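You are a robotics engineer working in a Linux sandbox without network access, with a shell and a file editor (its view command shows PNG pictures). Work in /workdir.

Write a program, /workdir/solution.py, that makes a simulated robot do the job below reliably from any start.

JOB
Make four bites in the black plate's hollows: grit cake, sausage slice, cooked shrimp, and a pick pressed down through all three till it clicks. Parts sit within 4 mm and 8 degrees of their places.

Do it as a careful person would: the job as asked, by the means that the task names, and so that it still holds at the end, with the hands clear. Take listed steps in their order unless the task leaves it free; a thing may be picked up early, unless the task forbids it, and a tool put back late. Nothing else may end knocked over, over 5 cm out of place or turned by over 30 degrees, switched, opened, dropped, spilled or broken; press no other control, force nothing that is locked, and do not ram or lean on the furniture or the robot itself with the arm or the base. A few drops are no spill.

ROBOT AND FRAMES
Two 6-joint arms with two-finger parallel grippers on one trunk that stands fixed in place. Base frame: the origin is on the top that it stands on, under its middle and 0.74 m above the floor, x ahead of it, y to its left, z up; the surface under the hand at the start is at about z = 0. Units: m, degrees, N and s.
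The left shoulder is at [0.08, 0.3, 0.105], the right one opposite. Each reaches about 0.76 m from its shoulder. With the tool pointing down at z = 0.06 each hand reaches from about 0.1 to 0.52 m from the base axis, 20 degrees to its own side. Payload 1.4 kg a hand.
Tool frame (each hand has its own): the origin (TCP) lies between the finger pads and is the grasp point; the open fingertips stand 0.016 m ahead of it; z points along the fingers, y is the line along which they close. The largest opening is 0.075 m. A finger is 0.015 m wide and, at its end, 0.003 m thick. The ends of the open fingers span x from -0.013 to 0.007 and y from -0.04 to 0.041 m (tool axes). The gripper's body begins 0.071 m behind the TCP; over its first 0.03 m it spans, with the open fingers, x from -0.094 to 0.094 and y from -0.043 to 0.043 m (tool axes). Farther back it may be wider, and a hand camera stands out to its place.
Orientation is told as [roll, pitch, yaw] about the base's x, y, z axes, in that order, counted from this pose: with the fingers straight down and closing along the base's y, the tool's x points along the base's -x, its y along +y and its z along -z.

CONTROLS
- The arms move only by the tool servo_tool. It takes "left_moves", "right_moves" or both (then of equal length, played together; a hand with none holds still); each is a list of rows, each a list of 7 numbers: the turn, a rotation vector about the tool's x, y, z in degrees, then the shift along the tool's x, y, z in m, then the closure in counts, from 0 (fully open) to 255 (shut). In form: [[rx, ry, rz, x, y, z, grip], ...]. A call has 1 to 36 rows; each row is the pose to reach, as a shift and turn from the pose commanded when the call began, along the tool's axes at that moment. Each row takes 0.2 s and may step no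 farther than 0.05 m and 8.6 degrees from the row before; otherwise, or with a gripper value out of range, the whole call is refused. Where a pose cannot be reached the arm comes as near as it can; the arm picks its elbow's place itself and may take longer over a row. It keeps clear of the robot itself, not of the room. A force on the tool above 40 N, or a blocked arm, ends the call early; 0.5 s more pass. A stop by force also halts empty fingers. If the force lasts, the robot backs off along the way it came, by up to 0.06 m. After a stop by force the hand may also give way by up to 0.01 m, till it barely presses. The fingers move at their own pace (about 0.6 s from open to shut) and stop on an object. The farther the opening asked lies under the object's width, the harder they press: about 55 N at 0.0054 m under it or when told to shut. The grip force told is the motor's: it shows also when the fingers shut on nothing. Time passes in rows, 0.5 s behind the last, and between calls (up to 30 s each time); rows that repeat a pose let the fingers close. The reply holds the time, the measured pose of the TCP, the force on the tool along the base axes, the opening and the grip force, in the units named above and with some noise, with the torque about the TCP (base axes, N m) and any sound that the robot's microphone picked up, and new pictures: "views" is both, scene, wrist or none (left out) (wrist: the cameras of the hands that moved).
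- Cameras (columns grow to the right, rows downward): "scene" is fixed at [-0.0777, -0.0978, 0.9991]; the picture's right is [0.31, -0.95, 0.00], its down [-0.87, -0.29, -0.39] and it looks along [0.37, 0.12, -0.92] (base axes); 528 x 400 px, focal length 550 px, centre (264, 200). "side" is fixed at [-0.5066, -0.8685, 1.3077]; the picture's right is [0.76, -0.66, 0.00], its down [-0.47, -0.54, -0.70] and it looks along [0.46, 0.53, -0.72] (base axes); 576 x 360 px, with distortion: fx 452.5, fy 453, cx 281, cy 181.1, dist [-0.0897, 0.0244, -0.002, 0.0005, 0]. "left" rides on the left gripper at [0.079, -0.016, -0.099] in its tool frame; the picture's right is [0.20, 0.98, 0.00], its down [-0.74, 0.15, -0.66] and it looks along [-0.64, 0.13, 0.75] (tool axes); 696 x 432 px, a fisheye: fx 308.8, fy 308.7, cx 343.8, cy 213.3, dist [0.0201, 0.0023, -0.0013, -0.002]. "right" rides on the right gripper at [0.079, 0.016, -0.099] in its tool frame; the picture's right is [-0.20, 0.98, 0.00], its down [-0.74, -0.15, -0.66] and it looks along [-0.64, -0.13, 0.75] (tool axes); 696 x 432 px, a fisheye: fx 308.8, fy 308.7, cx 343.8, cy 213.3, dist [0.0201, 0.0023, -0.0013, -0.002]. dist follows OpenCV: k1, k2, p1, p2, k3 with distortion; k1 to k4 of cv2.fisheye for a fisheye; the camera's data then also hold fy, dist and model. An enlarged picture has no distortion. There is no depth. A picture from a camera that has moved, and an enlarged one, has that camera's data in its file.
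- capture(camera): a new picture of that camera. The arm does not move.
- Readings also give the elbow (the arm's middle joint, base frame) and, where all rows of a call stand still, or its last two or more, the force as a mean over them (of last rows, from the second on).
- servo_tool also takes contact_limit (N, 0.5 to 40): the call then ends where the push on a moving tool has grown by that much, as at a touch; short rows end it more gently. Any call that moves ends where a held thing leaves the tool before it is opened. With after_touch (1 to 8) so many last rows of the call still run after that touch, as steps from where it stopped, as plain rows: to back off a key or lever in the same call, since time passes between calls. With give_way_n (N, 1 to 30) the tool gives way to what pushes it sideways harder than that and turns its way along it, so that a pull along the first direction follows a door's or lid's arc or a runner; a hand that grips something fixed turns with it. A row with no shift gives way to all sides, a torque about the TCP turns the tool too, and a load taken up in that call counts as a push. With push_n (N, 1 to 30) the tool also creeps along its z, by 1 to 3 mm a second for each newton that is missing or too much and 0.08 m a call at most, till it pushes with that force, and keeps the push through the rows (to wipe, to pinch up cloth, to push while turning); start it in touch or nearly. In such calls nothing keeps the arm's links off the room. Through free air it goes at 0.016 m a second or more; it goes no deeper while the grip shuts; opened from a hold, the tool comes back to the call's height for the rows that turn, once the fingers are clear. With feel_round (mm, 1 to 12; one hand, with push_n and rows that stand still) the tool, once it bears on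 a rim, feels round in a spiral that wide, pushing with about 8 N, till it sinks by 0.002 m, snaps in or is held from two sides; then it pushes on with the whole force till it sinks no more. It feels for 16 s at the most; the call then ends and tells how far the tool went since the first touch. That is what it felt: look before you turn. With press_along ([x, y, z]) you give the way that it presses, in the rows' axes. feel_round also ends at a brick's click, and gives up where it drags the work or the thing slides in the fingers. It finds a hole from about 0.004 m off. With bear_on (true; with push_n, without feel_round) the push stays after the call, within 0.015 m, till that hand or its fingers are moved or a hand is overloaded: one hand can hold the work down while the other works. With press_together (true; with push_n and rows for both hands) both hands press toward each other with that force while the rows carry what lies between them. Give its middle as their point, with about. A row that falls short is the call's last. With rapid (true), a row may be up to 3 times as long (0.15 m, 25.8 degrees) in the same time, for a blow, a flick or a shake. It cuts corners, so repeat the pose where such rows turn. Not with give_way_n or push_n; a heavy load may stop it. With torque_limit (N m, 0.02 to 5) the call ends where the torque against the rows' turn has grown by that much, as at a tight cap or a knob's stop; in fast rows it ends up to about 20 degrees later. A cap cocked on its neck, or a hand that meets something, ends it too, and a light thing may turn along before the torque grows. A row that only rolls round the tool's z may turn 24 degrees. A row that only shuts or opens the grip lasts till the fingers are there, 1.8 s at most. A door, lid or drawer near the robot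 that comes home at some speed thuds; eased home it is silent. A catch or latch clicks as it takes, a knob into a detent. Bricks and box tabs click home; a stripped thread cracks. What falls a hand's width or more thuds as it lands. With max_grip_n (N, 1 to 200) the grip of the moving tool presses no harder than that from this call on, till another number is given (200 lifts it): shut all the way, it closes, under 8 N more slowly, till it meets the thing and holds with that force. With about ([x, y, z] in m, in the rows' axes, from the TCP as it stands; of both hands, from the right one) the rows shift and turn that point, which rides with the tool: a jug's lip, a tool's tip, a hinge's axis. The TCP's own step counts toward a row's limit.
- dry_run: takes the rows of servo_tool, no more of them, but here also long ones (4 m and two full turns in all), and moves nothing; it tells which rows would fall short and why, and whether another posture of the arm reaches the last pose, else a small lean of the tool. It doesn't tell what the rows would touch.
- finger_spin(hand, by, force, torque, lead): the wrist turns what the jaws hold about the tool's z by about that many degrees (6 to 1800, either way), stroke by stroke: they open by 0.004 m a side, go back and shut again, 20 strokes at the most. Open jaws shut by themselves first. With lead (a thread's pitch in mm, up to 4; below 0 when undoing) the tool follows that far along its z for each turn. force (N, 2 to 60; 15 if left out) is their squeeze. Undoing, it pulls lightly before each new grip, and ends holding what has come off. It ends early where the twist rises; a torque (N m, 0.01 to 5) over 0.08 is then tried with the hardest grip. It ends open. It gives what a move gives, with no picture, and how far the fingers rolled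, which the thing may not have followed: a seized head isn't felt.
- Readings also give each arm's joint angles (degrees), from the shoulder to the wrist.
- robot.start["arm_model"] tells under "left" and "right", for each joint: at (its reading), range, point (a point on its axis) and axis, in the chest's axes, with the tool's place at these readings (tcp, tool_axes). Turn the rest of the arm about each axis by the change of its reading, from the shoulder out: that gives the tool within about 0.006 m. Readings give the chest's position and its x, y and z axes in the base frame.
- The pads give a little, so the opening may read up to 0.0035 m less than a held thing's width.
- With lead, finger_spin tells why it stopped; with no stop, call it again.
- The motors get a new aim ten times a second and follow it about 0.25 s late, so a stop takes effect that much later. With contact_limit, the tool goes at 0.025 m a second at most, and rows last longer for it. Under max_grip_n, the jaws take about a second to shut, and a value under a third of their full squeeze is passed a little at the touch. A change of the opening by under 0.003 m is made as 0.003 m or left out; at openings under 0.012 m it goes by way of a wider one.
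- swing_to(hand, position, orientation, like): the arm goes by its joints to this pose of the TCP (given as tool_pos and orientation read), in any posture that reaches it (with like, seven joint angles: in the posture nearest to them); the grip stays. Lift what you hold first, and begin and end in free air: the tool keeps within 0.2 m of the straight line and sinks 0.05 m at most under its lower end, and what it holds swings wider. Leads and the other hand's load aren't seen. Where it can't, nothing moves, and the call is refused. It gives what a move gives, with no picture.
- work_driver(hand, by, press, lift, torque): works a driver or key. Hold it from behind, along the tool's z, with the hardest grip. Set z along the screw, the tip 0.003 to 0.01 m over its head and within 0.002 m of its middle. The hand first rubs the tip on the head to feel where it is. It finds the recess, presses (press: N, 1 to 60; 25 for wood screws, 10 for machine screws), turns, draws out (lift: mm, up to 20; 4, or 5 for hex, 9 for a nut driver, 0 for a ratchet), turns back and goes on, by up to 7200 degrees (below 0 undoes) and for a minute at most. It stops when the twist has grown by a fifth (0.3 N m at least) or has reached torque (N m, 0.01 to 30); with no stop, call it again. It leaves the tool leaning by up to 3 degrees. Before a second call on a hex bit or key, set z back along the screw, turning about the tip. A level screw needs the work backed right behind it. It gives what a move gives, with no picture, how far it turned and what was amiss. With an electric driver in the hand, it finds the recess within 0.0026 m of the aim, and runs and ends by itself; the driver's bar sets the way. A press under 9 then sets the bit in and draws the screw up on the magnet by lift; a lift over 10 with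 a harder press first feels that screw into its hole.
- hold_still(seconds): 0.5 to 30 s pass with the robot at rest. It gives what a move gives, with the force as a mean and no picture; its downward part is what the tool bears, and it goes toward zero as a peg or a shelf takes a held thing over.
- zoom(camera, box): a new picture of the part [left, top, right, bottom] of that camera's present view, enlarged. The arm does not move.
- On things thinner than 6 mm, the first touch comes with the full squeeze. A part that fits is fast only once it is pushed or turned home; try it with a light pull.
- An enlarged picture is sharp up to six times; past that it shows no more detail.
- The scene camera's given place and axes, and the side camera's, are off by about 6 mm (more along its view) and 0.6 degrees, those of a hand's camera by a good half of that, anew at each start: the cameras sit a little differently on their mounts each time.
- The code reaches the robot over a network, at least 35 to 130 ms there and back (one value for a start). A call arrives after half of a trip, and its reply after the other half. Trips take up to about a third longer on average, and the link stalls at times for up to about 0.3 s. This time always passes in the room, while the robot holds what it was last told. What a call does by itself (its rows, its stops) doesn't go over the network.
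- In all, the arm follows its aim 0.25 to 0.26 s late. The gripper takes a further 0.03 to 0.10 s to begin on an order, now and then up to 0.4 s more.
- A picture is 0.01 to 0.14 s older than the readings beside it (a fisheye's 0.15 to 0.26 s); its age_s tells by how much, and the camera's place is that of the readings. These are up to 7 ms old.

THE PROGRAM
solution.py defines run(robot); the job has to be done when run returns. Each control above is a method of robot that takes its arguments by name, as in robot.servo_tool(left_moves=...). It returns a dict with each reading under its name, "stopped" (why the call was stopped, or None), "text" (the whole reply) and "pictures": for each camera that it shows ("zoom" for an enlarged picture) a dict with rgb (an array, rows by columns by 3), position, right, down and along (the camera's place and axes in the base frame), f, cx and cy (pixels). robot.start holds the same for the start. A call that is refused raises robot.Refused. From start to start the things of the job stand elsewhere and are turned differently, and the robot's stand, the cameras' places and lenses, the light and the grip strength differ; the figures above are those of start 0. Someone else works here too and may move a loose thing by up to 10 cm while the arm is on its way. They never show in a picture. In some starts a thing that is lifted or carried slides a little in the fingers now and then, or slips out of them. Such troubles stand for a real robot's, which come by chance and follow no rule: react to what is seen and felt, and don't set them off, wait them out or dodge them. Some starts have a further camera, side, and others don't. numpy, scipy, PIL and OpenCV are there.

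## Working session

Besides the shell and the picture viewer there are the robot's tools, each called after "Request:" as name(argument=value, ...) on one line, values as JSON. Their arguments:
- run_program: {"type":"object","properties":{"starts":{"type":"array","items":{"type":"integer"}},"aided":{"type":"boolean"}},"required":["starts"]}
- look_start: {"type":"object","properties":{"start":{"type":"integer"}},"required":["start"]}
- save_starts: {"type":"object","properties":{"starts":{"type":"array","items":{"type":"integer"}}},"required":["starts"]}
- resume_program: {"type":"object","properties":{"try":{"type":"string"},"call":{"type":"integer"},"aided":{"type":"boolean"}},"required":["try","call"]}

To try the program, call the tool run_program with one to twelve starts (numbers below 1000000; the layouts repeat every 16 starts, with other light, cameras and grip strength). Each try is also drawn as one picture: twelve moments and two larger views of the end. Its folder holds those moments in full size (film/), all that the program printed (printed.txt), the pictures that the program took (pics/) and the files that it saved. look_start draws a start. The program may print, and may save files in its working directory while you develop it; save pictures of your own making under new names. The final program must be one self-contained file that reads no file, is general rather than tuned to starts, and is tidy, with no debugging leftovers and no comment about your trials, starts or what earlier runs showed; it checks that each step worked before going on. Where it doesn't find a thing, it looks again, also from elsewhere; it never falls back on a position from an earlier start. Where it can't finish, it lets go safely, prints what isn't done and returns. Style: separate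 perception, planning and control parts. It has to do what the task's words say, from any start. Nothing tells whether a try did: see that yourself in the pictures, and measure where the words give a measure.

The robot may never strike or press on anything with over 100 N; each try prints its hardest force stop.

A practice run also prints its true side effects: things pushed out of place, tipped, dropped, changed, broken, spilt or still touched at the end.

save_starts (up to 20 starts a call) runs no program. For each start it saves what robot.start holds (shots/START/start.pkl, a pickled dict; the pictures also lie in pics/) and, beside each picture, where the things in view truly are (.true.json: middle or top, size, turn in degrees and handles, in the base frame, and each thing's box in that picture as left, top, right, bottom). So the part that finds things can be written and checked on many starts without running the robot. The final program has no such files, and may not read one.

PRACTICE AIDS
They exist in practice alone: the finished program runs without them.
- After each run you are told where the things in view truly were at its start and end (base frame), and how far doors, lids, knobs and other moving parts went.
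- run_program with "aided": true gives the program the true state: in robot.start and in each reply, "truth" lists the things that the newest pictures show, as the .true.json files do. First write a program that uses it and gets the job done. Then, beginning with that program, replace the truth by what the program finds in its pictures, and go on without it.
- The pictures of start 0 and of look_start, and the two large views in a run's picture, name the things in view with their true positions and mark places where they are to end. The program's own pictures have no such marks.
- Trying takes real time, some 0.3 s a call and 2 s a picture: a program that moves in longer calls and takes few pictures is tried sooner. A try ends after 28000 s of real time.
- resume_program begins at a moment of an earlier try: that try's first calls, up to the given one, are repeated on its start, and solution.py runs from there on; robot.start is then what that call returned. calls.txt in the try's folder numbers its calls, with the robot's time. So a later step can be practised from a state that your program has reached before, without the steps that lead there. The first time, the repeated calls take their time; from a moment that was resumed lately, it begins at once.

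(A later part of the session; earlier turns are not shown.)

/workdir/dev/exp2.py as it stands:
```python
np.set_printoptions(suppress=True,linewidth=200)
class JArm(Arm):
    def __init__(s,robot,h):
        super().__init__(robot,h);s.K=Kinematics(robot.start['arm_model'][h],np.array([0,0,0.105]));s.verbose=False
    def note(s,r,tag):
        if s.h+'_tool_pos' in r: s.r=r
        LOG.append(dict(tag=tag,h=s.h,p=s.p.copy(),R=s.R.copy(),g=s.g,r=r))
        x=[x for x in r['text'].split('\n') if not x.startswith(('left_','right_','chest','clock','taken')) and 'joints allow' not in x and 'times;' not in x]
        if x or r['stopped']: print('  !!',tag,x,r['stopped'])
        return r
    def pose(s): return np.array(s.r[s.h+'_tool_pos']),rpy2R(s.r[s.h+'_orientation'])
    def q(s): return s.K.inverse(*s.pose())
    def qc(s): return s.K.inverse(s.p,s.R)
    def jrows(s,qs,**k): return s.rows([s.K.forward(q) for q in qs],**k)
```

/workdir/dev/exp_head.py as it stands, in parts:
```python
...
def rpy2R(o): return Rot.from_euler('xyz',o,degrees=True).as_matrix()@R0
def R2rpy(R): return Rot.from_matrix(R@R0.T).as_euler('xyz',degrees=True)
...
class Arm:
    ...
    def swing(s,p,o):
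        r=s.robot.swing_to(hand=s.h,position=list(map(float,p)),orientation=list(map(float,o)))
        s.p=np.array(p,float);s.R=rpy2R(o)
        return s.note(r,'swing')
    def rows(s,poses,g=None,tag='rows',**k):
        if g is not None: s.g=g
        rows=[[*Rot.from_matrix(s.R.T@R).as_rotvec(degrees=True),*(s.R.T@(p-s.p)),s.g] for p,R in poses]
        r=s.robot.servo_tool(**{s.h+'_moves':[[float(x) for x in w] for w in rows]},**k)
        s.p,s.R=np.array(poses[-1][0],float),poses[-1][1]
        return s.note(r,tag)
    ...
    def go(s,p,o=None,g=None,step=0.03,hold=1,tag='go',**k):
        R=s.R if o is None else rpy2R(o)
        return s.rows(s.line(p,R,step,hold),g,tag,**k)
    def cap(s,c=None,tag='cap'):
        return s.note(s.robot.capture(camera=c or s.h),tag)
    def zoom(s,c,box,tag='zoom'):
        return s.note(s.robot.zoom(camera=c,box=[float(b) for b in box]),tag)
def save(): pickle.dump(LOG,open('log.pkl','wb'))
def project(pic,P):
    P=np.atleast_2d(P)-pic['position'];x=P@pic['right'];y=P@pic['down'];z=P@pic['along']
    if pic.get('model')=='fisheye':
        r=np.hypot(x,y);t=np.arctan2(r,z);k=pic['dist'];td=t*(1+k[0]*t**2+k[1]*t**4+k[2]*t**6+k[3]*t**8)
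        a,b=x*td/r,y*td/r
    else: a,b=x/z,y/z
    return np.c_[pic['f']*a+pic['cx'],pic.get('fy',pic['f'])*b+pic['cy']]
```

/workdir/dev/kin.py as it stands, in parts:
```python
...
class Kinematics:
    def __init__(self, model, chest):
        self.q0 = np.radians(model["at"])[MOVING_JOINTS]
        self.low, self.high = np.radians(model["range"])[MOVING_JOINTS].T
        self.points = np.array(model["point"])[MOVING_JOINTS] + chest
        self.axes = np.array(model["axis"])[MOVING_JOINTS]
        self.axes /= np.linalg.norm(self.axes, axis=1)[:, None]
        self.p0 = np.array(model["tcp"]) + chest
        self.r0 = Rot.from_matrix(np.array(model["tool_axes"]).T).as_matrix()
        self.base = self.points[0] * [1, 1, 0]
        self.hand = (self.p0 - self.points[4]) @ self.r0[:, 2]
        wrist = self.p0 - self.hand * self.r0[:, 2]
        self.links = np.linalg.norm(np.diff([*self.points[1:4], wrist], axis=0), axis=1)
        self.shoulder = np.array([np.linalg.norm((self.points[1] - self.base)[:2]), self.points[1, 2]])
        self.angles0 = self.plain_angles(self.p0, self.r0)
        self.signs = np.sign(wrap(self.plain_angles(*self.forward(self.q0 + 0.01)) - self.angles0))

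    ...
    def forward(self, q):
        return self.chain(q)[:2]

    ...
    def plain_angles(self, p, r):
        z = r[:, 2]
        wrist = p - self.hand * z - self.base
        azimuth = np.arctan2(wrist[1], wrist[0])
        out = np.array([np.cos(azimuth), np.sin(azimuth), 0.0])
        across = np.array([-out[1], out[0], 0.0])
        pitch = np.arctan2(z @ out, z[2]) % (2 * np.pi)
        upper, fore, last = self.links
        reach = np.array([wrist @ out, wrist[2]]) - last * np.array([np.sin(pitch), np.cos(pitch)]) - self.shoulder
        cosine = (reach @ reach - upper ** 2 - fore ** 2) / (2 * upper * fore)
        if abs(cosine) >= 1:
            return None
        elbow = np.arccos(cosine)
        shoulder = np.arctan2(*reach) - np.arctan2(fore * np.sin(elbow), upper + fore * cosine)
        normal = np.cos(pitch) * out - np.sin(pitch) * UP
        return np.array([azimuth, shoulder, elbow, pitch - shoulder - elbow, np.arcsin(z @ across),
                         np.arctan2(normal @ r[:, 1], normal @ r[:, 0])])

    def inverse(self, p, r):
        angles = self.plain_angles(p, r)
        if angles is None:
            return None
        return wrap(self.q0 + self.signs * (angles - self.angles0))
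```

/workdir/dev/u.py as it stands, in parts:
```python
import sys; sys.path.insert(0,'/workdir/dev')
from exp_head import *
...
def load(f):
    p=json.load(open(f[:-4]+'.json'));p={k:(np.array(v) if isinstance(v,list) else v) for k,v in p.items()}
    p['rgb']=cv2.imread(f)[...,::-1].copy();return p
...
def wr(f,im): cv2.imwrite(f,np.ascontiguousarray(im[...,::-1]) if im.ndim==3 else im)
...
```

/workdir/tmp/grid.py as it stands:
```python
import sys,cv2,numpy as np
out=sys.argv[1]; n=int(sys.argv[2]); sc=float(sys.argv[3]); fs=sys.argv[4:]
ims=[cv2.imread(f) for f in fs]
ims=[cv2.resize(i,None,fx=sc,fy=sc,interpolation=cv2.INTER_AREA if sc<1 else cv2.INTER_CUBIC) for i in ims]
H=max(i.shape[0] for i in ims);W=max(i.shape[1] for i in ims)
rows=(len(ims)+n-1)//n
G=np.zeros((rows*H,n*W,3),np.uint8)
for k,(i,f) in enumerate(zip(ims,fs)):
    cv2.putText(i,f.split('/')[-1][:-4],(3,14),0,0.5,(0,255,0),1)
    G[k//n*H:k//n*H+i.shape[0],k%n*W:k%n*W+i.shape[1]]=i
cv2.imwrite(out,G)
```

```bash
cd /workdir; python3 - <<'E'
s=open('dev/kin.py').read()
s=s.replace('''        self.hand = (self.p0 - self.points[4]) @ self.r0[:, 2]
        wrist = self.p0 - self.hand * self.r0[:, 2]
''','''        wrist = self.points[5] + self.axes[5] * ((self.points[4] - self.points[5]) @ self.axes[5])
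        self.hand = self.r0.T @ (self.p0 - wrist)
''').replace("wrist = p - self.hand * z - self.base","wrist = p - r @ self.hand - self.base")
open('dev/kin.py','w').write(s)
E
cat > tmp/t.py <<'E'
exec(open('dev/exp_head.py').read());exec(open('dev/kin.py').read())
st=pickle.load(open('shots/0/start.pkl','rb'));rng=np.random.default_rng(0)
for h in('left','right'):
    K=Kinematics(st['arm_model'][h],np.array([0,0,.105]));print(K.hand,K.links,K.signs)
    e=[]
    for i in range(200):
        q=K.q0+rng.uniform(-.6,.6,6);e.append(np.degrees(abs(K.inverse(*K.forward(q))-q)))
    print(np.max(e,0))
E
python3 tmp/t.py
cat dev/exp_head.py dev/kin.py dev/exp2.py > solution.py; cat >> solution.py <<'E'
def run(robot):
  rng=np.random.default_rng(1)
  L=JArm(robot,'left');Rr=JArm(robot,'right')
  for A,sg in((L,1),(Rr,-1)):
    h=A.h;K=A.K
    for p,o in (([0.27,0.15*sg,0.06],[0,0,-20*sg]),([0.27,-0.08*sg,0.06],[0,0,-40*sg])):
        if h=='right' and p[1]<0: p=[0.27,-0.08,0.06];o=[0,0,40]
        A.swing([0.3,0.25*sg,0.15],[0,0,0]); A.go([p[0],p[1],0.13 if p[1]*sg>0 else 0.09],o,hold=0);A.go(p,o,hold=1)
        q0=A.qc();print(h,p,np.degrees(q0).round(1))
        d=lambda:np.degrees(A.qc()-A.q()).round(2)
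        pat=np.array([1,1,-1,-1,1,1.]);D={}
        for rep in range(2):
          for s in(1,-1):
            a=A.qc();b=q0+s*pat*np.radians(1.6);n=3
            A.jrows([a+(b-a)*t for t in np.arange(1,n+1)/n]);print(' sweep',n,s,d());D[s]=np.radians(d())
        sag=(D[1]+D[-1])/2;band=(D[1]-D[-1])/2*pat
        p0,R=K.forward(q0)
        for k in range(8):
            tp=p0+rng.uniform(-1,1,3)*(0.002 if k<5 else 0.008);qt=K.inverse(tp,R);out=[]
            for it in range(3):
                e=qt-A.q();u=A.qc()-A.q()
                mv=abs(e)>np.radians([.04,.04,.04,.1,.1,.3])
                c=np.where(mv,qt+sag+np.sign(e)*band,A.q()+sag+0.5*(u-sag))
                A.jrows([c,c]);out.append(((A.pose()[0]-tp)*1e3).round(1))
            print('  comp',*out,np.degrees(qt-A.q()).round(2))
        A.go([p[0],p[1],0.09],o,hold=0);A.go([0.3,0.25*sg,0.13],[0,0,0])
    A.go([0.3,0.3*sg,0.13],[0,0,0])
  save()
  # look at the other gripper and the card
  L.swing([0.30,0.15,0.12],[0,0,0])
  Rr.swing([0.30,-0.12,0.22],[70,0,0]) if 0 else None
  Rr.swing([0.28,-0.14,0.20],[0,-60,80]);Rr.cap();Rr.zoom('right',[150,20,550,420])
  L.go([0.30,0.15,0.12],[0,0,-80]);Rr.zoom('right',[150,20,550,420])
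  L.go([0.25,0.3,0.13],[0,0,0])
  Rr.swing([0.42,-0.10,0.15],[0,-45,10]);pic=Rr.cap()['pictures']['right']
  u=project(pic,[0.47,-0.09,0.06])[0];Rr.zoom('right',[u[0]-58,max(u[1]-58,0),u[0]+58,max(u[1]-58,0)+116])
  Rr.cap('scene');Rr.cap('side')
  save()
E
```

```text
[ 4.39291476e-02 -3.51821823e-06  1.66356203e-01] [0.26409394 0.25223243 0.07396219] [-1.  1.  1.  1.  1.  1.]
[0.00813315 0.01315523 0.03356602 0.0223134  0.01398988 0.00879317]
[ 4.39228922e-02 -2.04260380e-05  1.66354380e-01] [0.26400527 0.25223142 0.07399589] [ 1.  1.  1.  1. -1. -1.]
[0.01296853 0.0085498  0.01654145 0.00939348 0.01156255 0.01108129]
```

Request:
run_program(starts=[0])

```text
start 0: the program ran to its end; ended at 156 s after 146 calls; force stops 0; side effects: none; picture: runs/006_start0/film.png
truly, at the start (base frame, m): long stoneware plate middle [0.274, 0.011, 0.006], turned -92.0 degrees; grit cake middle [0.212, 0.391, 0.01], turned 170.0 degrees; sausage slice middle [0.097, 0.176, 0.005], turned -150.0 degrees; cooked shrimp middle [0.407, 0.193, 0.011], turned -83.0 degrees; grit cake middle [0.114, 0.072, 0.01], turned 99.0 degrees; sausage slice middle [0.378, 0.432, 0.005], turned -38.0 degrees; cooked shrimp middle [0.404, 0.115, 0.011], turned 7.0 degrees; grit cake middle [0.249, 0.272, 0.01], turned -54.0 degrees; sausage slice middle [0.161, -0.103, 0.005], turned -109.0 degrees; cooked shrimp middle [0.399, 0.039, 0.011], turned 122.0 degrees; grit cake middle [-0.003, 0.154, 0.01], turned -169.0 degrees; sausage slice middle [0.157, -0.295, 0.005], turned -13.0 degrees; cooked shrimp middle [0.393, -0.04, 0.011], turned -163.0 degrees; bamboo pick middle [0.245, -0.213, 0.044], turned -123.0 degrees; bamboo pick middle [0.283, -0.238,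 0.044], turned -123.0 degrees; bamboo pick middle [0.322, -0.263, 0.044], turned -123.0 degrees
truly, at the end (base frame, m): long stoneware plate middle [0.274, 0.011, 0.006], turned -92.0 degrees; grit cake middle [0.212, 0.391, 0.01], turned 170.0 degrees; sausage slice middle [0.097, 0.176, 0.005], turned -150.0 degrees; cooked shrimp middle [0.407, 0.193, 0.011], turned -83.0 degrees; grit cake middle [0.114, 0.072, 0.01], turned 99.0 degrees; sausage slice middle [0.378, 0.432, 0.005], turned -38.0 degrees; cooked shrimp middle [0.404, 0.115, 0.011], turned 7.0 degrees; grit cake middle [0.249, 0.272, 0.01], turned -54.0 degrees; sausage slice middle [0.161, -0.103, 0.005], turned -109.0 degrees; cooked shrimp middle [0.399, 0.039, 0.011], turned 122.0 degrees; grit cake middle [-0.003, 0.154, 0.01], turned -169.0 degrees; sausage slice middle [0.157, -0.295, 0.005], turned -13.0 degrees; cooked shrimp middle [0.393, -0.04, 0.011], turned -163.0 degrees; bamboo pick middle [0.245, -0.213, 0.044], turned -123.0 degrees; bamboo pick middle [0.283, -0.238, 0.044], turned -123.0 degrees; bamboo pick middle [0.322, -0.263, 0.044], turned -123.0 degrees
.81 -1.73  0.83  0.03  0.24]
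  comp [-0.6 -0.5  2.1] [-0.3  1.9  1.1] [-1.8  0.9  1. ] [-0.12  0.6  -0.86  0.25  0.   -0.22]
  comp [-3.8  2.6  0.1] [-3.7  2.5  0.1] [-3.6  2.6  0.1] [-0.22  2.11 -3.82  1.89 -0.07 -0.32]
  comp [-0.8 -0.4  1.3] [-2.7  3.  -2.7] [-2.7  3.1 -2.8] [-0.11  0.36 -1.45  0.23 -0.02 -0.01]
right [0.27, -0.08, 0.06] [45.5 18.1 98.5 63.5 90.   5.5]
 sweep 3 1 [ 0.3   0.49 -0.55 -0.62  0.89  0.4 ]
 sweep 3 -1 [-0.48 -1.1   0.83  0.54 -0.69 -0.57]
 sweep 3 1 [ 0.35  0.5  -0.64 -0.66  0.6   0.35]
 sweep 3 -1 [-0.26 -0.83  0.43  0.79 -0.51 -0.36]
  comp [-0.1  0.5  1.8] [-0.1 -0.6 -0.3] [-1.5 -0.8  0.3] [-0.05 -0.01  0.01 -0.39  0.04 -0.15]
  comp [0.9 3.1 0.9] [-1.4 -0.6  0.4] [-0.7  0.3  0.2] [-0.05  0.08 -0.07 -0.01  0.1  -0.25]
  comp [-0.9  0.9  0.6] [ 0.7 -0.7  0.5] [-1.1  0.2 -0.5] [-0.18  0.01 -0.15  0.04  0.01  0.12]
  comp [ 1.1 -0.2  1.5] [-0.3  0.8  1.5] [ 0.2 -0.5  0.9] [ 0.08  0.1   0.08 -0.18  0.    0.08]
  comp [0.4 0.7 0.1] [-0.1  0.6  0.1] [0.  0.4 0.4] [-0.03  0.06  0.04  0.   -0.01 -0.13]
  comp [-0.8  2.3  1.9] [-0.   0.7  0.7] [-0.3  0.5  0.2] [-0.11 -0.03  0.08 -0.05  0.   -0.01]
  comp [-2.5  0.2 -0.8] [-0.7 -0.  -0.5] [-0.4  0.4 -0.3] [-0.02  0.01 -0.08  0.08  0.1  -0.22]
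  comp [0.7 1.3 2.3] [-0.4  0.1  0.4] [-0.1 -0.3  0.5] [ 0.01  0.09 -0.   -0.08  0.    0.11]
  !! go ['right hand out of reach, approached as far as the arm can: row 12 (row 12: joint 4 at its end (1 is at the shoulder); short by 0.009 m and 1.0 degrees)'] None
right [0.27, 0.08, 0.06] [59.2 50.9 46.3 82.8 90.  19.2]
 sweep 3 1 [ 0.81  4.53 -6.88  2.42  0.65  0.02]
 sweep 3 -1 [ 0.44  2.46 -5.99  3.8  -0.53 -0.56]
 sweep 3 1 [ 0.89  4.5  -7.11  2.42  0.53 -0.01]
 sweep 3 -1 [ 0.4   2.21 -5.62  3.35 -0.53 -0.6 ]
  comp [2.  0.9 1.1] [1.9 1.  1. ] [ 1.   1.1 -1.1] [ 0.04  0.34 -0.78  0.97  0.03  0.05]
  comp [ 1.2  2.  -0.5] [-1.2 -3.3 -1.6] [-0.6 -1.2 -0.7] [ 0.    0.03 -0.27 -0.08  0.    0.1 ]
  comp [-0.8 -2.3 -0.5] [-1.9 -1.4 -0.2] [-0.9 -2.  -0.4] [ 0.07  0.64 -1.3   0.47  0.07 -0.13]
  comp [-0.1 -0.1 -0.1] [-0.3 -0.5 -1.1] [3.  1.2 5.2] [ 0.28  0.35  0.7  -0.06  0.08  0.08]
  comp [ 0.4 -1.7 -1. ] [-0.   1.   2.1] [1.9 1.1 2.2] [ 0.16  0.4  -0.11  0.47  0.06  0.06]
  comp [ 0.6 -1.1 -1. ] [1.8 1.  0.5] [ 0.9 -0.3  0.9] [ 0.11  0.23 -0.16  0.16  0.03  0.21]
  comp [0.6 2.5 1.7] [-0.2 -0.3 -3.8] [-1.4 -0.5 -1.5] [-0.07  0.23 -0.8   0.41  0.16  0.13]
  comp [ 1.3 -1.9  1.3] [-1.  -0.5 -1.2] [2.  1.9 4.4] [ 0.01  0.05  1.03 -0.34 -0.27 -0.18]
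```

```bash
cd /workdir; R=$(ls -d runs/* | tail -1); head -32 $R/printed.txt | cut -c1-170; ls $R/pics/*.png | tail -n +5 | tr '\n' ' '; python3 tmp/grid.py tmp/a.png 3 0.8 $(ls $R/pics/*zoom.png) $(ls $R/pics/*scene.png | tail -1) $(ls $R/pics/*side.png | tail -1) $(ls $R/pics/*right.png | tail -1)
```

```text
left [0.27, 0.15, 0.06] [ 33.3   8.1 110.8  61.1  90.   13.3]
 sweep 3 1 [ 0.08  0.63 -0.74 -0.6   0.23  0.38]
 sweep 3 -1 [-0.24 -0.4   0.23  0.91 -0.39 -0.34]
 sweep 3 1 [ 0.45  0.39 -0.26 -0.67  0.5   0.45]
 sweep 3 -1 [-0.15 -0.72  0.55  0.59 -0.43 -0.35]
  comp [-1.7  0.7 -1. ] [-0.3 -0.3 -0.7] [ 0.4  0.9 -0.4] [ 0.11  0.06 -0.15  0.14 -0.22 -0.19]
  comp [-2.6  0.5  0.1] [-1.   1.7 -0.2] [-1.5 -0.4 -0.4] [-0.14  0.23 -0.36  0.18  0.19 -0.04]
  comp [-1.5  2.  -0.6] [-1.6 -0.6 -0.6] [-0.2  1.4 -0.8] [ 0.1   0.02 -0.23  0.07 -0.17  0.1 ]
  comp [-1.2 -0.5 -1.3] [-0.4  0.4 -0.4] [-0.3  0.5 -0.1] [ 0.03  0.01 -0.05 -0.06  0.02  0.23]
  comp [ 0.5 -0.2  0.5] [ 0.3 -0.2  0.3] [-1.1 -0.3  0.2] [-0.19  0.08 -0.07 -0.11  0.02  0.11]
  comp [-1.8 -0.2 -0.6] [-1.   0.4 -0.6] [-0.6 -0.1 -0.8] [-0.03 -0.13 -0.06  0.    0.05 -0.23]
  comp [-0.3 -0.7 -0.2] [-0.2  0.3 -0.3] [-0.6 -0.7 -1.1] [-0.16 -0.14 -0.13  0.17  0.03 -0.16]
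  comp [-1.5 -0.2 -1.8] [-0.9  0.7 -1.1] [-0.9  0.5 -1.1] [-0.01 -0.02 -0.27  0.1   0.05  0.19]
  !! go ['left hand out of reach, approached as far as the arm can: row 12 (row 12: joint 4 at its end (1 is at the shoulder); short by 0.01 m and 1.0 degrees)'] None
left [0.27, -0.08, 0.06] [59.2 50.9 46.4 82.8 90.  19.2]
 sweep 3 1 [ 0.89  4.09 -6.56  2.28  0.52 -0.21]
 sweep 3 -1 [ 0.61  2.81 -5.89  3.69 -0.43 -0.59]
 sweep 3 1 [ 0.97  4.36 -7.02  2.47  0.53 -0.12]
 sweep 3 -1 [ 0.51  2.5  -5.93  3.82 -0.47 -0.68]
  comp [0.4 1.6 2. ] [-1.7  1.8 -0.2] [-0.6  2.4 -0.3] [ 0.02  0.52 -1.05  0.28 -0.13  0.22]
  comp [-1.5  2.5 -1. ] [-1.3  2.5 -1. ] [-0.7  2.1 -0.4] [ 0.07  0.57 -1.16  0.4   0.07  0.27]
  comp [-1.2  2.6  0.1] [-1.2  2.6  0.1] [-1.   2.7  0.3] [ 0.07  0.82 -1.46  0.44  0.07  0.17]
  comp [-0.8  1.3 -1.1] [-0.8  1.4 -1.1] [-0.8  1.4 -1.1] [ 0.02  0.36 -0.96  0.37 -0.03 -0.18]
  comp [-0.5  2.1 -3. ] [-0.9  2.4 -1.1] [-0.9  2.3 -1.1] [ 0.04  0.81 -1.73  0.83  0.03  0.24]
  comp [-0.6 -0.5  2.1] [-0.3  1.9  1.1] [-1.8  0.9  1. ] [-0.12  0.6  -0.86  0.25  0.   -0.22]
  comp [-3.8  2.6  0.1] [-3.7  2.5  0.1] [-3.6  2.6  0.1] [-0.22  2.11 -3.82  1.89 -0.07 -0.32]
  comp [-0.8 -0.4  1.3] [-2.7  3.  -2.7] [-2.7  3.1 -2.8] [-0.11  0.36 -1.45  0.23 -0.02 -0.01]
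right [0.27, -0.08, 0.06] [45.5 18.1 98.5 63.5 90.   5.5]
 sweep 3 1 [ 0.3   0.49 -0.55 -0.62  0.89  0.4 ]
 sweep 3 -1 [-0.48 -1.1   0.83  0.54 -0.69 -0.57]
 sweep 3 1 [ 0.35  0.5  -0.64 -0.66  0.6   0.35]
 sweep 3 -1 [-0.26 -0.83  0.43  0.79 -0.51 -0.36]
runs/006_start0/pics/161_right.png runs/006_start0/pics/162_zoom.png runs/006_start0/pics/165_zoom.png runs/006_start0/pics/168_right.png runs/006_start0/pics/169_zoom.png runs/006_start0/pics/170_scene.png runs/006_start0/pics/171_side.png 
```

View /workdir/tmp/a.png

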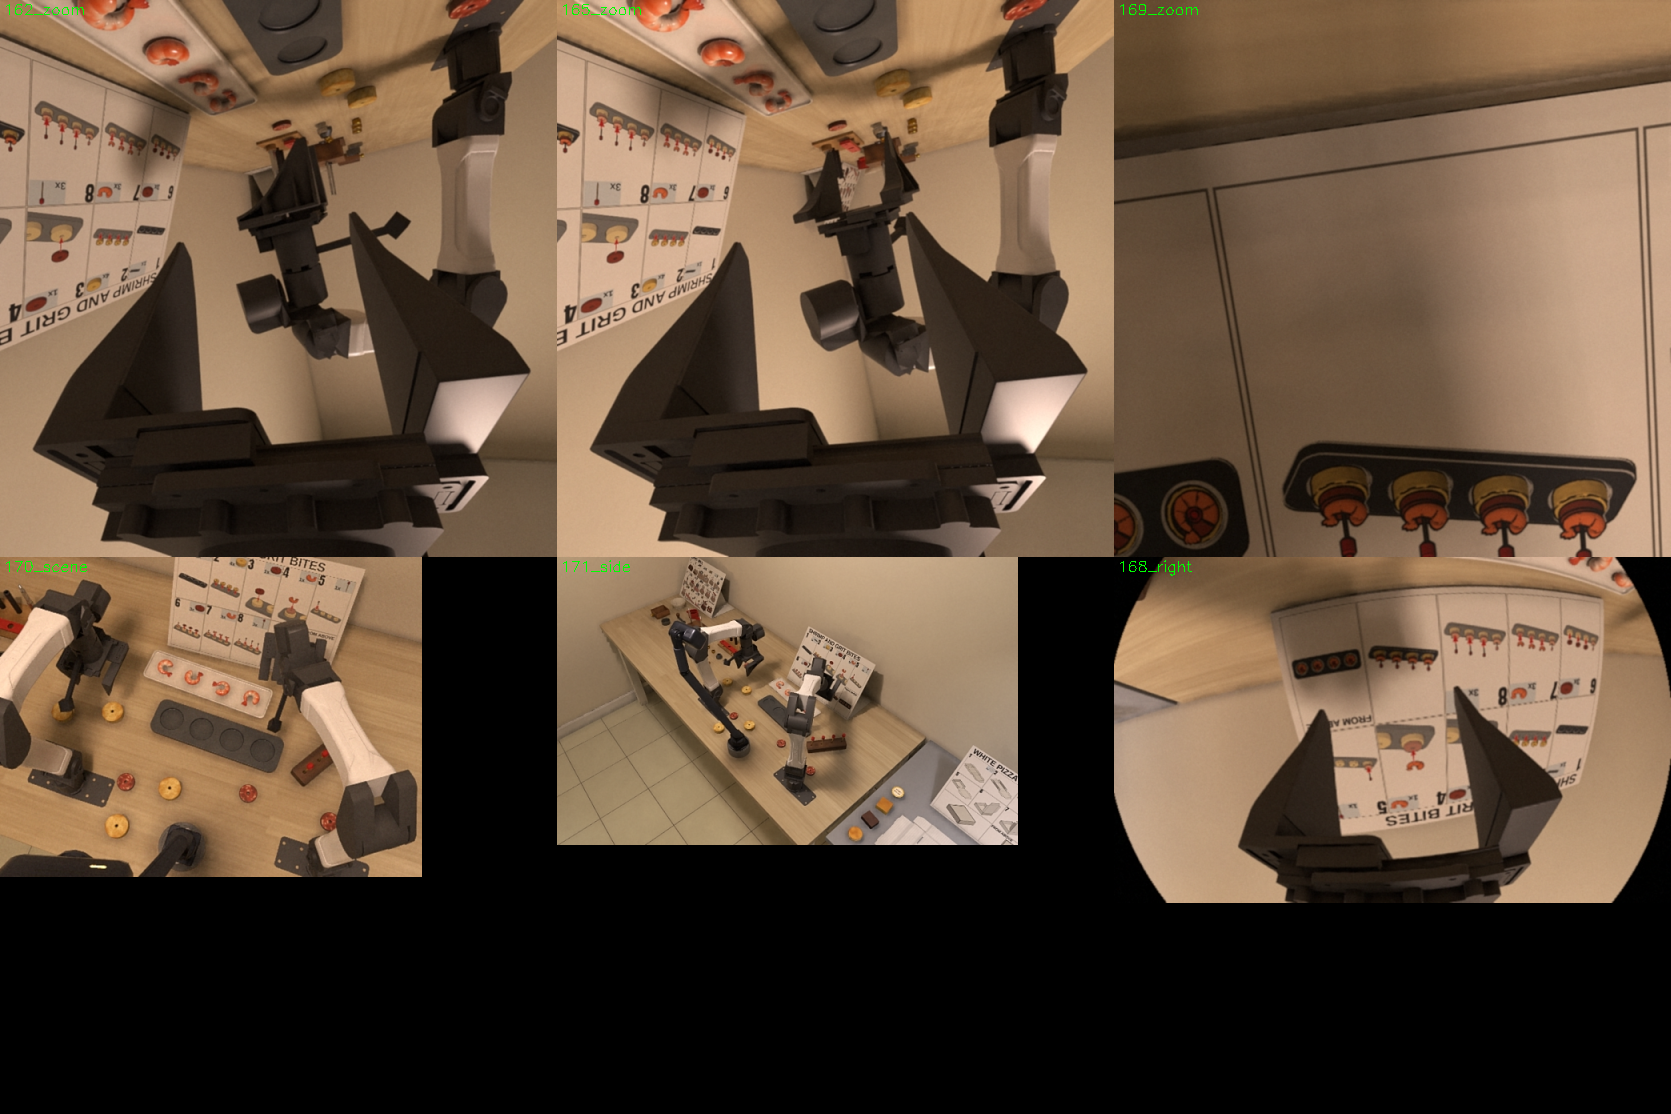

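```bash
cd /workdir; cat > tmp/t.py <<'E'
import sys; sys.path.insert(0,'/workdir/dev')
from u import *
from scipy.optimize import least_squares
R='runs/006_start0/pics/'
def plane(pic,o,ex,ey,xr,yr,res):
    u,v=np.meshgrid(np.arange(*xr,res),np.arange(yr[1],yr[0],-res))
    P=o+u[...,None]*np.array(ex)+v[...,None]*np.array(ey)
    uv=project(pic,P.reshape(-1,3)).reshape(*u.shape,2).astype('f4')-0.5
    im=cv2.remap(pic['rgb'],uv[...,0],uv[...,1],cv2.INTER_CUBIC)
    return im
def grid(im,xr,yr,res,st=0.02):
    im=(255*(im/255.)**0.55).astype('u1')
    for x in np.arange(np.ceil(xr[0]/st)*st,xr[1],st):
        c=int((x-xr[0])/res);im[::3,c]=(0,255,0);cv2.putText(im,'%d'%round(x*1e3),(c,12),0,.35,(0,0,255))
    for y in np.arange(np.ceil(yr[0]/st)*st+st,yr[1],st):
        c=int((yr[1]-y)/res);im[c,::3]=(0,255,0);cv2.putText(im,'%d'%round(y*1e3),(0,c),0,.35,(0,0,255))
    return im
xr=(-.14,.16);yr=(-.04,.28);res=.0005
a=grid(plane(load(R+'162_zoom.png'),np.array([.30,.15,.12]),[1,0,0],[0,0,1],xr,yr,res),xr,yr,res)
b=grid(plane(load(R+'165_zoom.png'),np.array([.30,.13,.12]),[1,0,0],[0,0,1],xr,yr,res),xr,yr,res)
c=cv2.resize(load(R+'169_zoom.png')['rgb'][540:696,0:200][::-1,::-1],None,fx=2.5,fy=2.5,interpolation=cv2.INTER_CUBIC)
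c=cv2.copyMakeBorder(c,0,a.shape[0]-c.shape[0],0,0,0)
wr('tmp/a.png',np.hstack([a,b,c]))
E
python3 tmp/t.py
```

```text
(no output)
```

View /workdir/tmp/a.png

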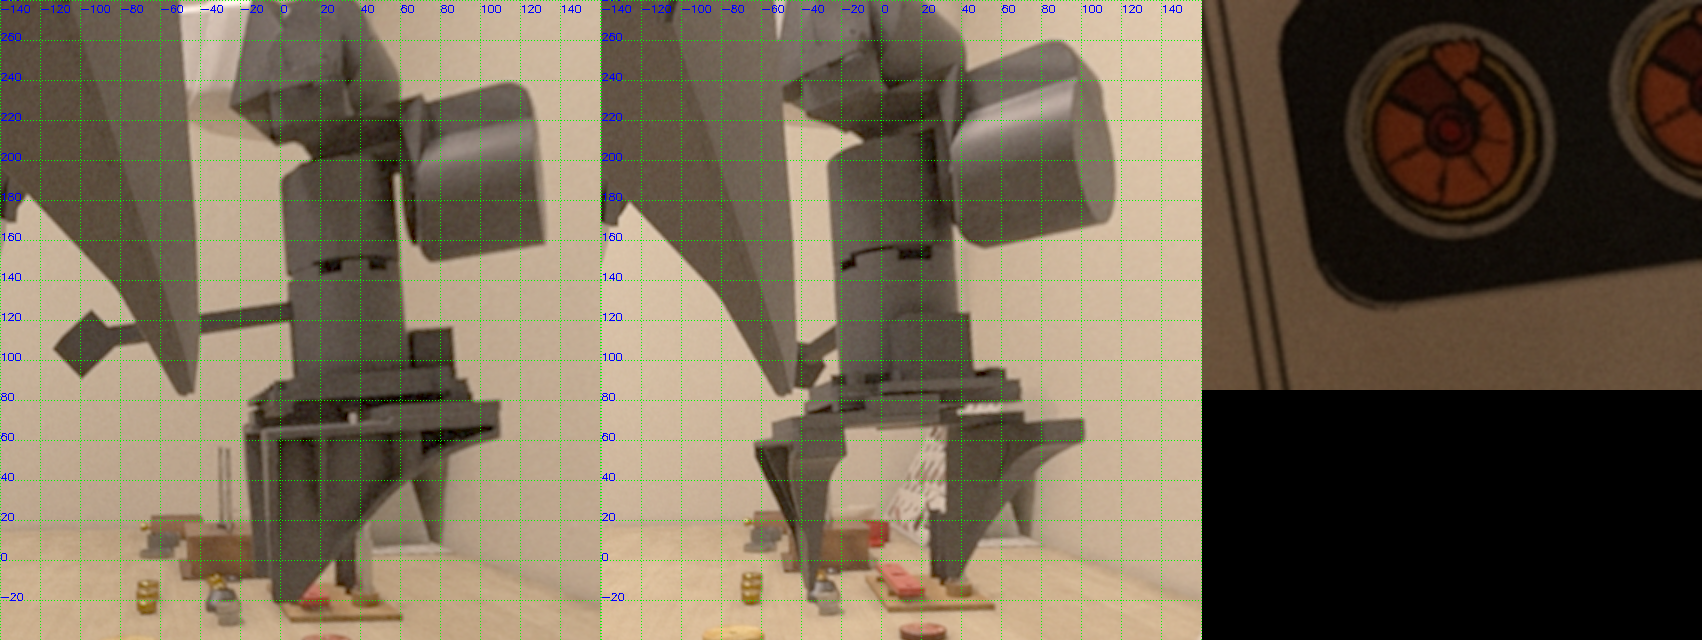

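```bash
cd /workdir; cat > dev/exp3.py <<'E'
DQ={'left':np.radians([1.2,-0.39,0.54,-2.8,0.32,-0.83]),'right':np.radians([-0.3,0.42,1.07,-0.51,-0.45,0.7])}
BAND=np.radians([0.32,0.55,0.45,0.65,0.48,0.42]);SAG=np.radians([0,-0.12,-0.05,0.05,0,0])
def grip_R(yaw,lean): return rpy2R([0,-lean,yaw])
class CArm(JArm):
    def __init__(s,robot,h):
        super().__init__(robot,h);s.dq=DQ[h]
        s.swing(s.p+[0,0,0.005],R2rpy(s.R))
    def true(s): return s.K.forward(s.q()+s.dq)
    def Q(s,p,R):
        q=s.K.inverse(np.array(p,float),R)-s.dq
        assert (q>s.K.low+0.025).all() and (q<s.K.high-0.025).all(),np.degrees(q)
        return q
    def path(s,qs,hold=1,**k):
        prev=s.q();out=[];d=np.clip((s.qc()-prev-SAG)/BAND,-1,1)
        for q in qs:
            dq=q-prev;mv=abs(dq)>np.radians(0.05);d=np.where(mv,np.sign(dq),d*0.7);out.append(q+SAG+d*BAND);prev=np.where(mv,q,prev)
        return s.jrows(out+[out[-1]]*hold,**k)
    def jgo(s,p,R,**k):
        a=s.q();b=s.Q(p,R);n=int(max(np.degrees(abs(b-a)).max()/4.5,np.linalg.norm(s.true()[0]-p)/0.025))+1
        return s.path([a+(b-a)*t for t in np.arange(1,n+1)/n],**k)
    def lin(s,p,R,step=0.008,**k):
        a=s.true()[0];p=np.array(p,float);n=int(np.linalg.norm(p-a)/step)+1
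        return s.path([s.Q(a+(p-a)*t,R) for t in np.arange(1,n+1)/n],**k)
    def settle(s,p,R):
        for i in range(3):
            if np.linalg.norm(s.true()[0]-p)<0.001:break
            s.path([s.Q(p,R)])
    def grip(s,w,n=3,**k):
        r=s.rows([(s.p,s.R)]*n,g=int(np.clip((0.0749-w)/0.0002955,0,255)) if w>0 else 255,**k)
        print('  grip',w,r[s.h+'_opening'],r[s.h+'_grasp_force'],r['clock']);return r
    def thing(s,name,near,tag=''):
        r=s.cap(tag=tag);T=[t for t in r['truth'] if name in t['name']]
        t=min(T,key=lambda t:np.linalg.norm(np.array(t['centre'])-near))
        print('  ',tag,name,t['centre'],t['yaw'],t['tilt'],t['foot_top_z'],'tcp',s.true()[0].round(4),'F',s.r[s.h+'_ft_force'],s.r[s.h+'_opening'],s.r[s.h+'_grasp_force']);return t
def move(A,name,src,yaw0,dst,yaw1,tcp_h,half,open_w,force,lean=0):
    R=grip_R(yaw0,lean);src=np.array(src);dst=np.array(dst)
    g=src+[0,0,tcp_h]
    A.jgo(np.r_[g[:2],0.10],R,g=int((0.0749-open_w)/0.0002955));A.lin(g+[0,0,0.035],R,0.02);A.settle(g+[0,0,0.035],R);A.thing(name,src,'look')
    A.lin(g,R);A.settle(g,R);A.thing(name,src,'down')
    A.grip(0,n=8,max_grip_n=force);A.thing(name,src,'shut')
    A.lin(np.r_[g[:2],0.09],R,0.012);t=A.thing(name,A.true()[0],'lifted')
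    R=grip_R(yaw1,lean);g=dst+[0,0,tcp_h]
    A.jgo(np.r_[g[:2],0.10],R);t=A.thing(name,A.true()[0],'over')
    for hv in(0.025,0.008,0.005):
        p=A.true()[0]+dst+[0,0,half+hv]-t['centre'];A.lin(p,R);A.settle(p,R);t=A.thing(name,A.true()[0],'hover')
    A.zoom(A.h,[200,20,500,320])
    p=A.true()[0]+dst+[0,0,half-0.001]-t['centre'];A.lin(p,R,0.003);A.thing(name,p,'set')
    A.grip(open_w,n=4);A.thing(name,p,'open')
    A.lin(np.r_[p[:2],0.09],R,0.012);return A.thing(name,p,'after')
E
cat dev/exp_head.py dev/kin.py dev/exp2.py dev/exp3.py > solution.py; cat >> solution.py <<'E'
def run(robot):
  try:
    L=CArm(robot,'left');A=CArm(robot,'right')
    H=np.array([0.2781,0.1279,0])
    t=move(L,'cake',[0.249,0.272,0],-10,H+[0,0,0.007],-30,0.023,0.010,0.074,4)
    z=t['foot_top_z'][1];H=np.r_[t['centre'][:2],0]
    t=move(L,'saus',[0.378,0.432,0],20,H+[0,0,z],-30,0.0185,0.005,0.062,4)
    z=t['foot_top_z'][1]
    t=move(L,'shrimp',[0.404,0.115,0.004],7,H+[0.002,0.001,z],28,0.0175,0.0075,0.058,4,lean=12)
    L.jgo([0.27,0.35,0.12],grip_R(10,10));L.cap('scene')
    u=project(robot.start['pictures']['scene'],H+[0,0,0.03])[0];L.zoom('scene',[u[0]-44,u[1]-33,u[0]+44,u[1]+33])
    R=grip_R(25,20);src=np.array([0.245,-0.213,0.076])
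    A.jgo([0.33,-0.27,0.15],R);A.jgo(src+[0,0,0.06],R,g=140);A.settle(src+[0,0,0.045],R);A.thing('pick',src,'look');A.zoom('right',[200,20,500,320])
  finally: save()
E
```

```text
(no output)
```

Request:
run_program(starts=[0], aided=true)

```text
start 0: the program ran to its end; ended at 103 s after 103 calls; force stops 0; side effects: none; picture: runs/007_start0/film.png
truly, at the start (base frame, m): long stoneware plate middle [0.274, 0.011, 0.006], turned -92.0 degrees; grit cake middle [0.212, 0.391, 0.01], turned 170.0 degrees; sausage slice middle [0.097, 0.176, 0.005], turned -150.0 degrees; cooked shrimp middle [0.407, 0.193, 0.011], turned -83.0 degrees; grit cake middle [0.114, 0.072, 0.01], turned 99.0 degrees; sausage slice middle [0.378, 0.432, 0.005], turned -38.0 degrees; cooked shrimp middle [0.404, 0.115, 0.011], turned 7.0 degrees; grit cake middle [0.249, 0.272, 0.01], turned -54.0 degrees; sausage slice middle [0.161, -0.103, 0.005], turned -109.0 degrees; cooked shrimp middle [0.399, 0.039, 0.011], turned 122.0 degrees; grit cake middle [-0.003, 0.154, 0.01], turned -169.0 degrees; sausage slice middle [0.157, -0.295, 0.005], turned -13.0 degrees; cooked shrimp middle [0.393, -0.04, 0.011], turned -163.0 degrees; bamboo pick middle [0.245, -0.213, 0.044], turned -123.0 degrees; bamboo pick middle [0.283, -0.238, 0.044], turned -123.0 degrees; bamboo pick middle [0.322, -0.263, 0.044], turned -123.0 degrees
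truly, at the end (base frame, m): long stoneware plate middle [0.274, 0.011, 0.006], turned -92.0 degrees; grit cake middle [0.212, 0.391, 0.01], turned 170.0 degrees; sausage slice middle [0.097, 0.176, 0.005], turned -150.0 degrees; cooked shrimp middle [0.407, 0.193, 0.011], turned -83.0 degrees; grit cake middle [0.114, 0.072, 0.01], turned 99.0 degrees; sausage slice middle [0.28, 0.128, 0.032], turned -90.0 degrees; cooked shrimp middle [0.28, 0.129, 0.044], turned 27.0 degrees; grit cake middle [0.279, 0.128, 0.017], turned -74.0 degrees; sausage slice middle [0.161, -0.103, 0.005], turned -109.0 degrees; cooked shrimp middle [0.399, 0.039, 0.011], turned 122.0 degrees; grit cake middle [-0.003, 0.154, 0.01], turned -169.0 degrees; sausage slice middle [0.157, -0.295, 0.005], turned -13.0 degrees; cooked shrimp middle [0.393, -0.04, 0.011], turned -163.0 degrees; bamboo pick middle [0.245, -0.213, 0.044], turned -123.0 degrees; bamboo pick middle [0.283, -0.238, 0.044], turned -123.0 degrees; bamboo pick middle [0.322, -0.263, 0.044], turned -123.0 degrees
 [0.374, 0.441, 0.005] -40.0 0 [0.0, 0.01] tcp [0.3773 0.4314 0.0177] F [-1.6, -0.5, 1.1] 0.0383 7.3
   lifted saus [0.375, 0.441, 0.075] -40.0 0 [0.07, 0.08] tcp [0.3771 0.4321 0.088 ] F [-0.1, -1.3, -2.4] 0.0383 7.1
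   over saus [0.283, 0.123, 0.087] -90.0 1 [0.082, 0.093] tcp [0.2798 0.1258 0.0997] F [4.4, -2.3, 0.9] 0.0383 7.1
   hover saus [0.278, 0.127, 0.057] -90.0 1 [0.052, 0.063] tcp [0.2759 0.1306 0.0694] F [3.2, -2.7, 1.7] 0.0383 7.6
   hover saus [0.279, 0.129, 0.04] -90.0 1 [0.035, 0.046] tcp [0.2769 0.1319 0.0527] F [-4.2, 2.2, -0.7] 0.0383 7.3
   hover saus [0.279, 0.128, 0.037] -90.0 1 [0.032, 0.043] tcp [0.2773 0.1312 0.0496] F [0.4, -0.5, -1.4] 0.0383 7.9
   set saus [0.28, 0.128, 0.033] -90.0 1 [0.027, 0.038] tcp [0.2779 0.131  0.045 ] F [-0.3, -0.6, 2.0] 0.0383 7.3
  grip 0.062 0.0624 0.1 62.8
   open saus [0.28, 0.128, 0.032] -90.0 0 [0.027, 0.037] tcp [0.2772 0.1315 0.0439] F [-0.1, 0.4, 1.6] 0.0624 0.1
   after saus [0.28, 0.128, 0.032] -90.0 0 [0.027, 0.037] tcp [0.2757 0.1312 0.089 ] F [-0.9, -0.4, -2.0] 0.0624 0.0
   look shrimp [0.404, 0.115, 0.011] 7.0 0 [0.004, 0.019] tcp [0.4051 0.1146 0.0582] F [-3.8, 0.8, -1.9] 0.0594 0.0
   down shrimp [0.404, 0.115, 0.011] 7.0 0 [0.004, 0.019] tcp [0.4041 0.1149 0.0209] F [-1.8, 0.5, 1.3] 0.0594 0.1
  grip 0 0.0389 3.2 77.3
   shut shrimp [0.403, 0.118, 0.011] 6.0 0 [0.004, 0.019] tcp [0.4042 0.1161 0.0202] F [-0.6, -0.6, 2.4] 0.0389 3.2
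   lifted shrimp [0.403, 0.118, 0.077] 6.0 1 [0.069, 0.085] tcp [0.4032 0.1148 0.0861] F [0.2, 1.5, -2.6] 0.0389 3.7
   over shrimp [0.282, 0.13, 0.094] 27.0 0 [0.086, 0.101] tcp [0.2829 0.128  0.1016] F [3.5, -1.0, 0.2] 0.0389 3.1
   hover shrimp [0.281, 0.128, 0.069] 27.0 0 [0.062, 0.077] tcp [0.2821 0.1272 0.0773] F [0.3, -1.8, 0.9] 0.0389 3.3
   hover shrimp [0.281, 0.129, 0.052] 27.0 0 [0.045, 0.06] tcp [0.2817 0.1283 0.0603] F [1.1, -1.3, 1.6] 0.0389 3.1
   hover shrimp [0.281, 0.13, 0.05] 27.0 0 [0.043, 0.057] tcp [0.2812 0.1278 0.0579] F [2.3, -0.6, 1.9] 0.0389 3.2
   set shrimp [0.28, 0.129, 0.045] 27.0 0 [0.037, 0.052] tcp [0.2798 0.1268 0.0528] F [1.4, 1.3, 2.0] 0.0389 3.4
  grip 0.058 0.0578 0.0 89.9
   open shrimp [0.28, 0.129, 0.044] 27.0 0 [0.037, 0.052] tcp [0.2793 0.1261 0.0518] F [0.5, 1.4, 1.4] 0.0578 0.0
   after shrimp [0.28, 0.129, 0.044] 27.0 0 [0.037, 0.052] tcp [0.2806 0.1281 0.089 ] F [-0.3, 0.2, -2.3] 0.0578 0.2
   look pick [0.245, -0.213, 0.044] -123.0 3 [0.005, 0.083] tcp [ 0.2455 -0.2131  0.1226] F [1.8, 0.2, 1.0] 0.0333 0.0
```

```bash
cd /workdir; R=runs/007_start0; head -16 $R/printed.txt | cut -c1-170; F=($(ls $R/pics/*.png | tail -n +5)); for i in ${!F[@]}; do echo -n "$i:$(basename ${F[$i]} .png) "; done; tail -2 $R/calls.txt; python3 tmp/grid.py tmp/a.png 3 0.8 ${F[0]} ${F[2]} ${F[5]} ${F[7]} ${F[11]} ${F[12]} ${F[14]} ${F[17]} ${F[19]} ${F[23]} ${F[24]} ${F[31]}
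```

```text
   look cake [0.249, 0.272, 0.01] -54.0 0 [0.0, 0.02] tcp [0.2485 0.2719 0.0583] F [0.1, 1.7, 2.9] 0.0749 0.0
   down cake [0.249, 0.272, 0.01] -54.0 0 [0.0, 0.02] tcp [0.2494 0.2727 0.0235] F [-0.9, -0.4, 1.6] 0.0749 0.0
  grip 0 0.0449 3.5 11.6
   shut cake [0.249, 0.272, 0.01] -54.0 0 [0.0, 0.02] tcp [0.2486 0.2727 0.0223] F [0.7, -0.7, 2.3] 0.0449 3.5
   lifted cake [0.249, 0.272, 0.078] -54.0 0 [0.068, 0.088] tcp [0.2487 0.272  0.0898] F [-0.6, 0.5, -3.1] 0.0449 2.7
   over cake [0.278, 0.125, 0.087] -74.0 0 [0.077, 0.097] tcp [0.2763 0.1279 0.0996] F [-3.1, 3.6, -2.1] 0.0449 2.9
   hover cake [0.277, 0.128, 0.042] -74.0 0 [0.032, 0.053] tcp [0.2767 0.1311 0.0549] F [-0.9, -0.1, 0.1] 0.0449 3.3
   hover cake [0.278, 0.129, 0.026] -74.0 0 [0.016, 0.036] tcp [0.2772 0.1313 0.0384] F [-1.9, 0.3, -0.1] 0.0449 3.3
   hover cake [0.279, 0.128, 0.021] -74.0 0 [0.011, 0.032] tcp [0.2776 0.1308 0.0341] F [-2.7, 1.2, -1.2] 0.0449 4.1
   set cake [0.279, 0.128, 0.017] -74.0 0 [0.007, 0.027] tcp [0.2773 0.1304 0.0298] F [0.7, 0.9, 2.5] 0.0449 3.3
  grip 0.074 0.0739 0.0 28.4
   open cake [0.279, 0.128, 0.017] -74.0 0 [0.007, 0.027] tcp [0.2765 0.1307 0.0293] F [-0.4, 0.6, 2.1] 0.0739 0.0
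   after cake [0.279, 0.128, 0.017] -74.0 0 [0.007, 0.027] tcp [0.2758 0.1324 0.0879] F [-0.8, 0.1, -3.5] 0.0739 0.0
   look saus [0.378, 0.432, 0.005] -38.0 0 [0.0, 0.01] tcp [0.3787 0.4319 0.0535] F [1.8, 1.3, 0.1] 0.0611 0.0
   down saus [0.377, 0.432, 0.005] -38.0 0 [0.0, 0.01] tcp [0.3774 0.4315 0.0178] F [-1.1, 0.0, 0.6] 0.0611 0.0
  grip 0 0.0383 7.3 45.7
0:006_left 1:008_left 2:011_left 3:013_left 4:015_left 5:021_left 6:025_left 7:028_left 8:029_zoom 9:031_left 10:034_left 11:036_left 12:042_left 13:048_left 14:051_left 15:053_left 16:056_left 17:058_left 18:061_left 19:067_left 20:068_zoom 21:070_left 22:073_left 23:075_left 24:082_left 25:086_left 26:088_left 27:091_left 28:093_left 29:096_left 30:099_left 31:101_left 32:102_zoom 33:104_left 34:106_left 35:109_left 36:111_scene 37:112_zoom 38:119_right 39:120_zoom 102 102.8 s capture
103 102.8 s zoom
```

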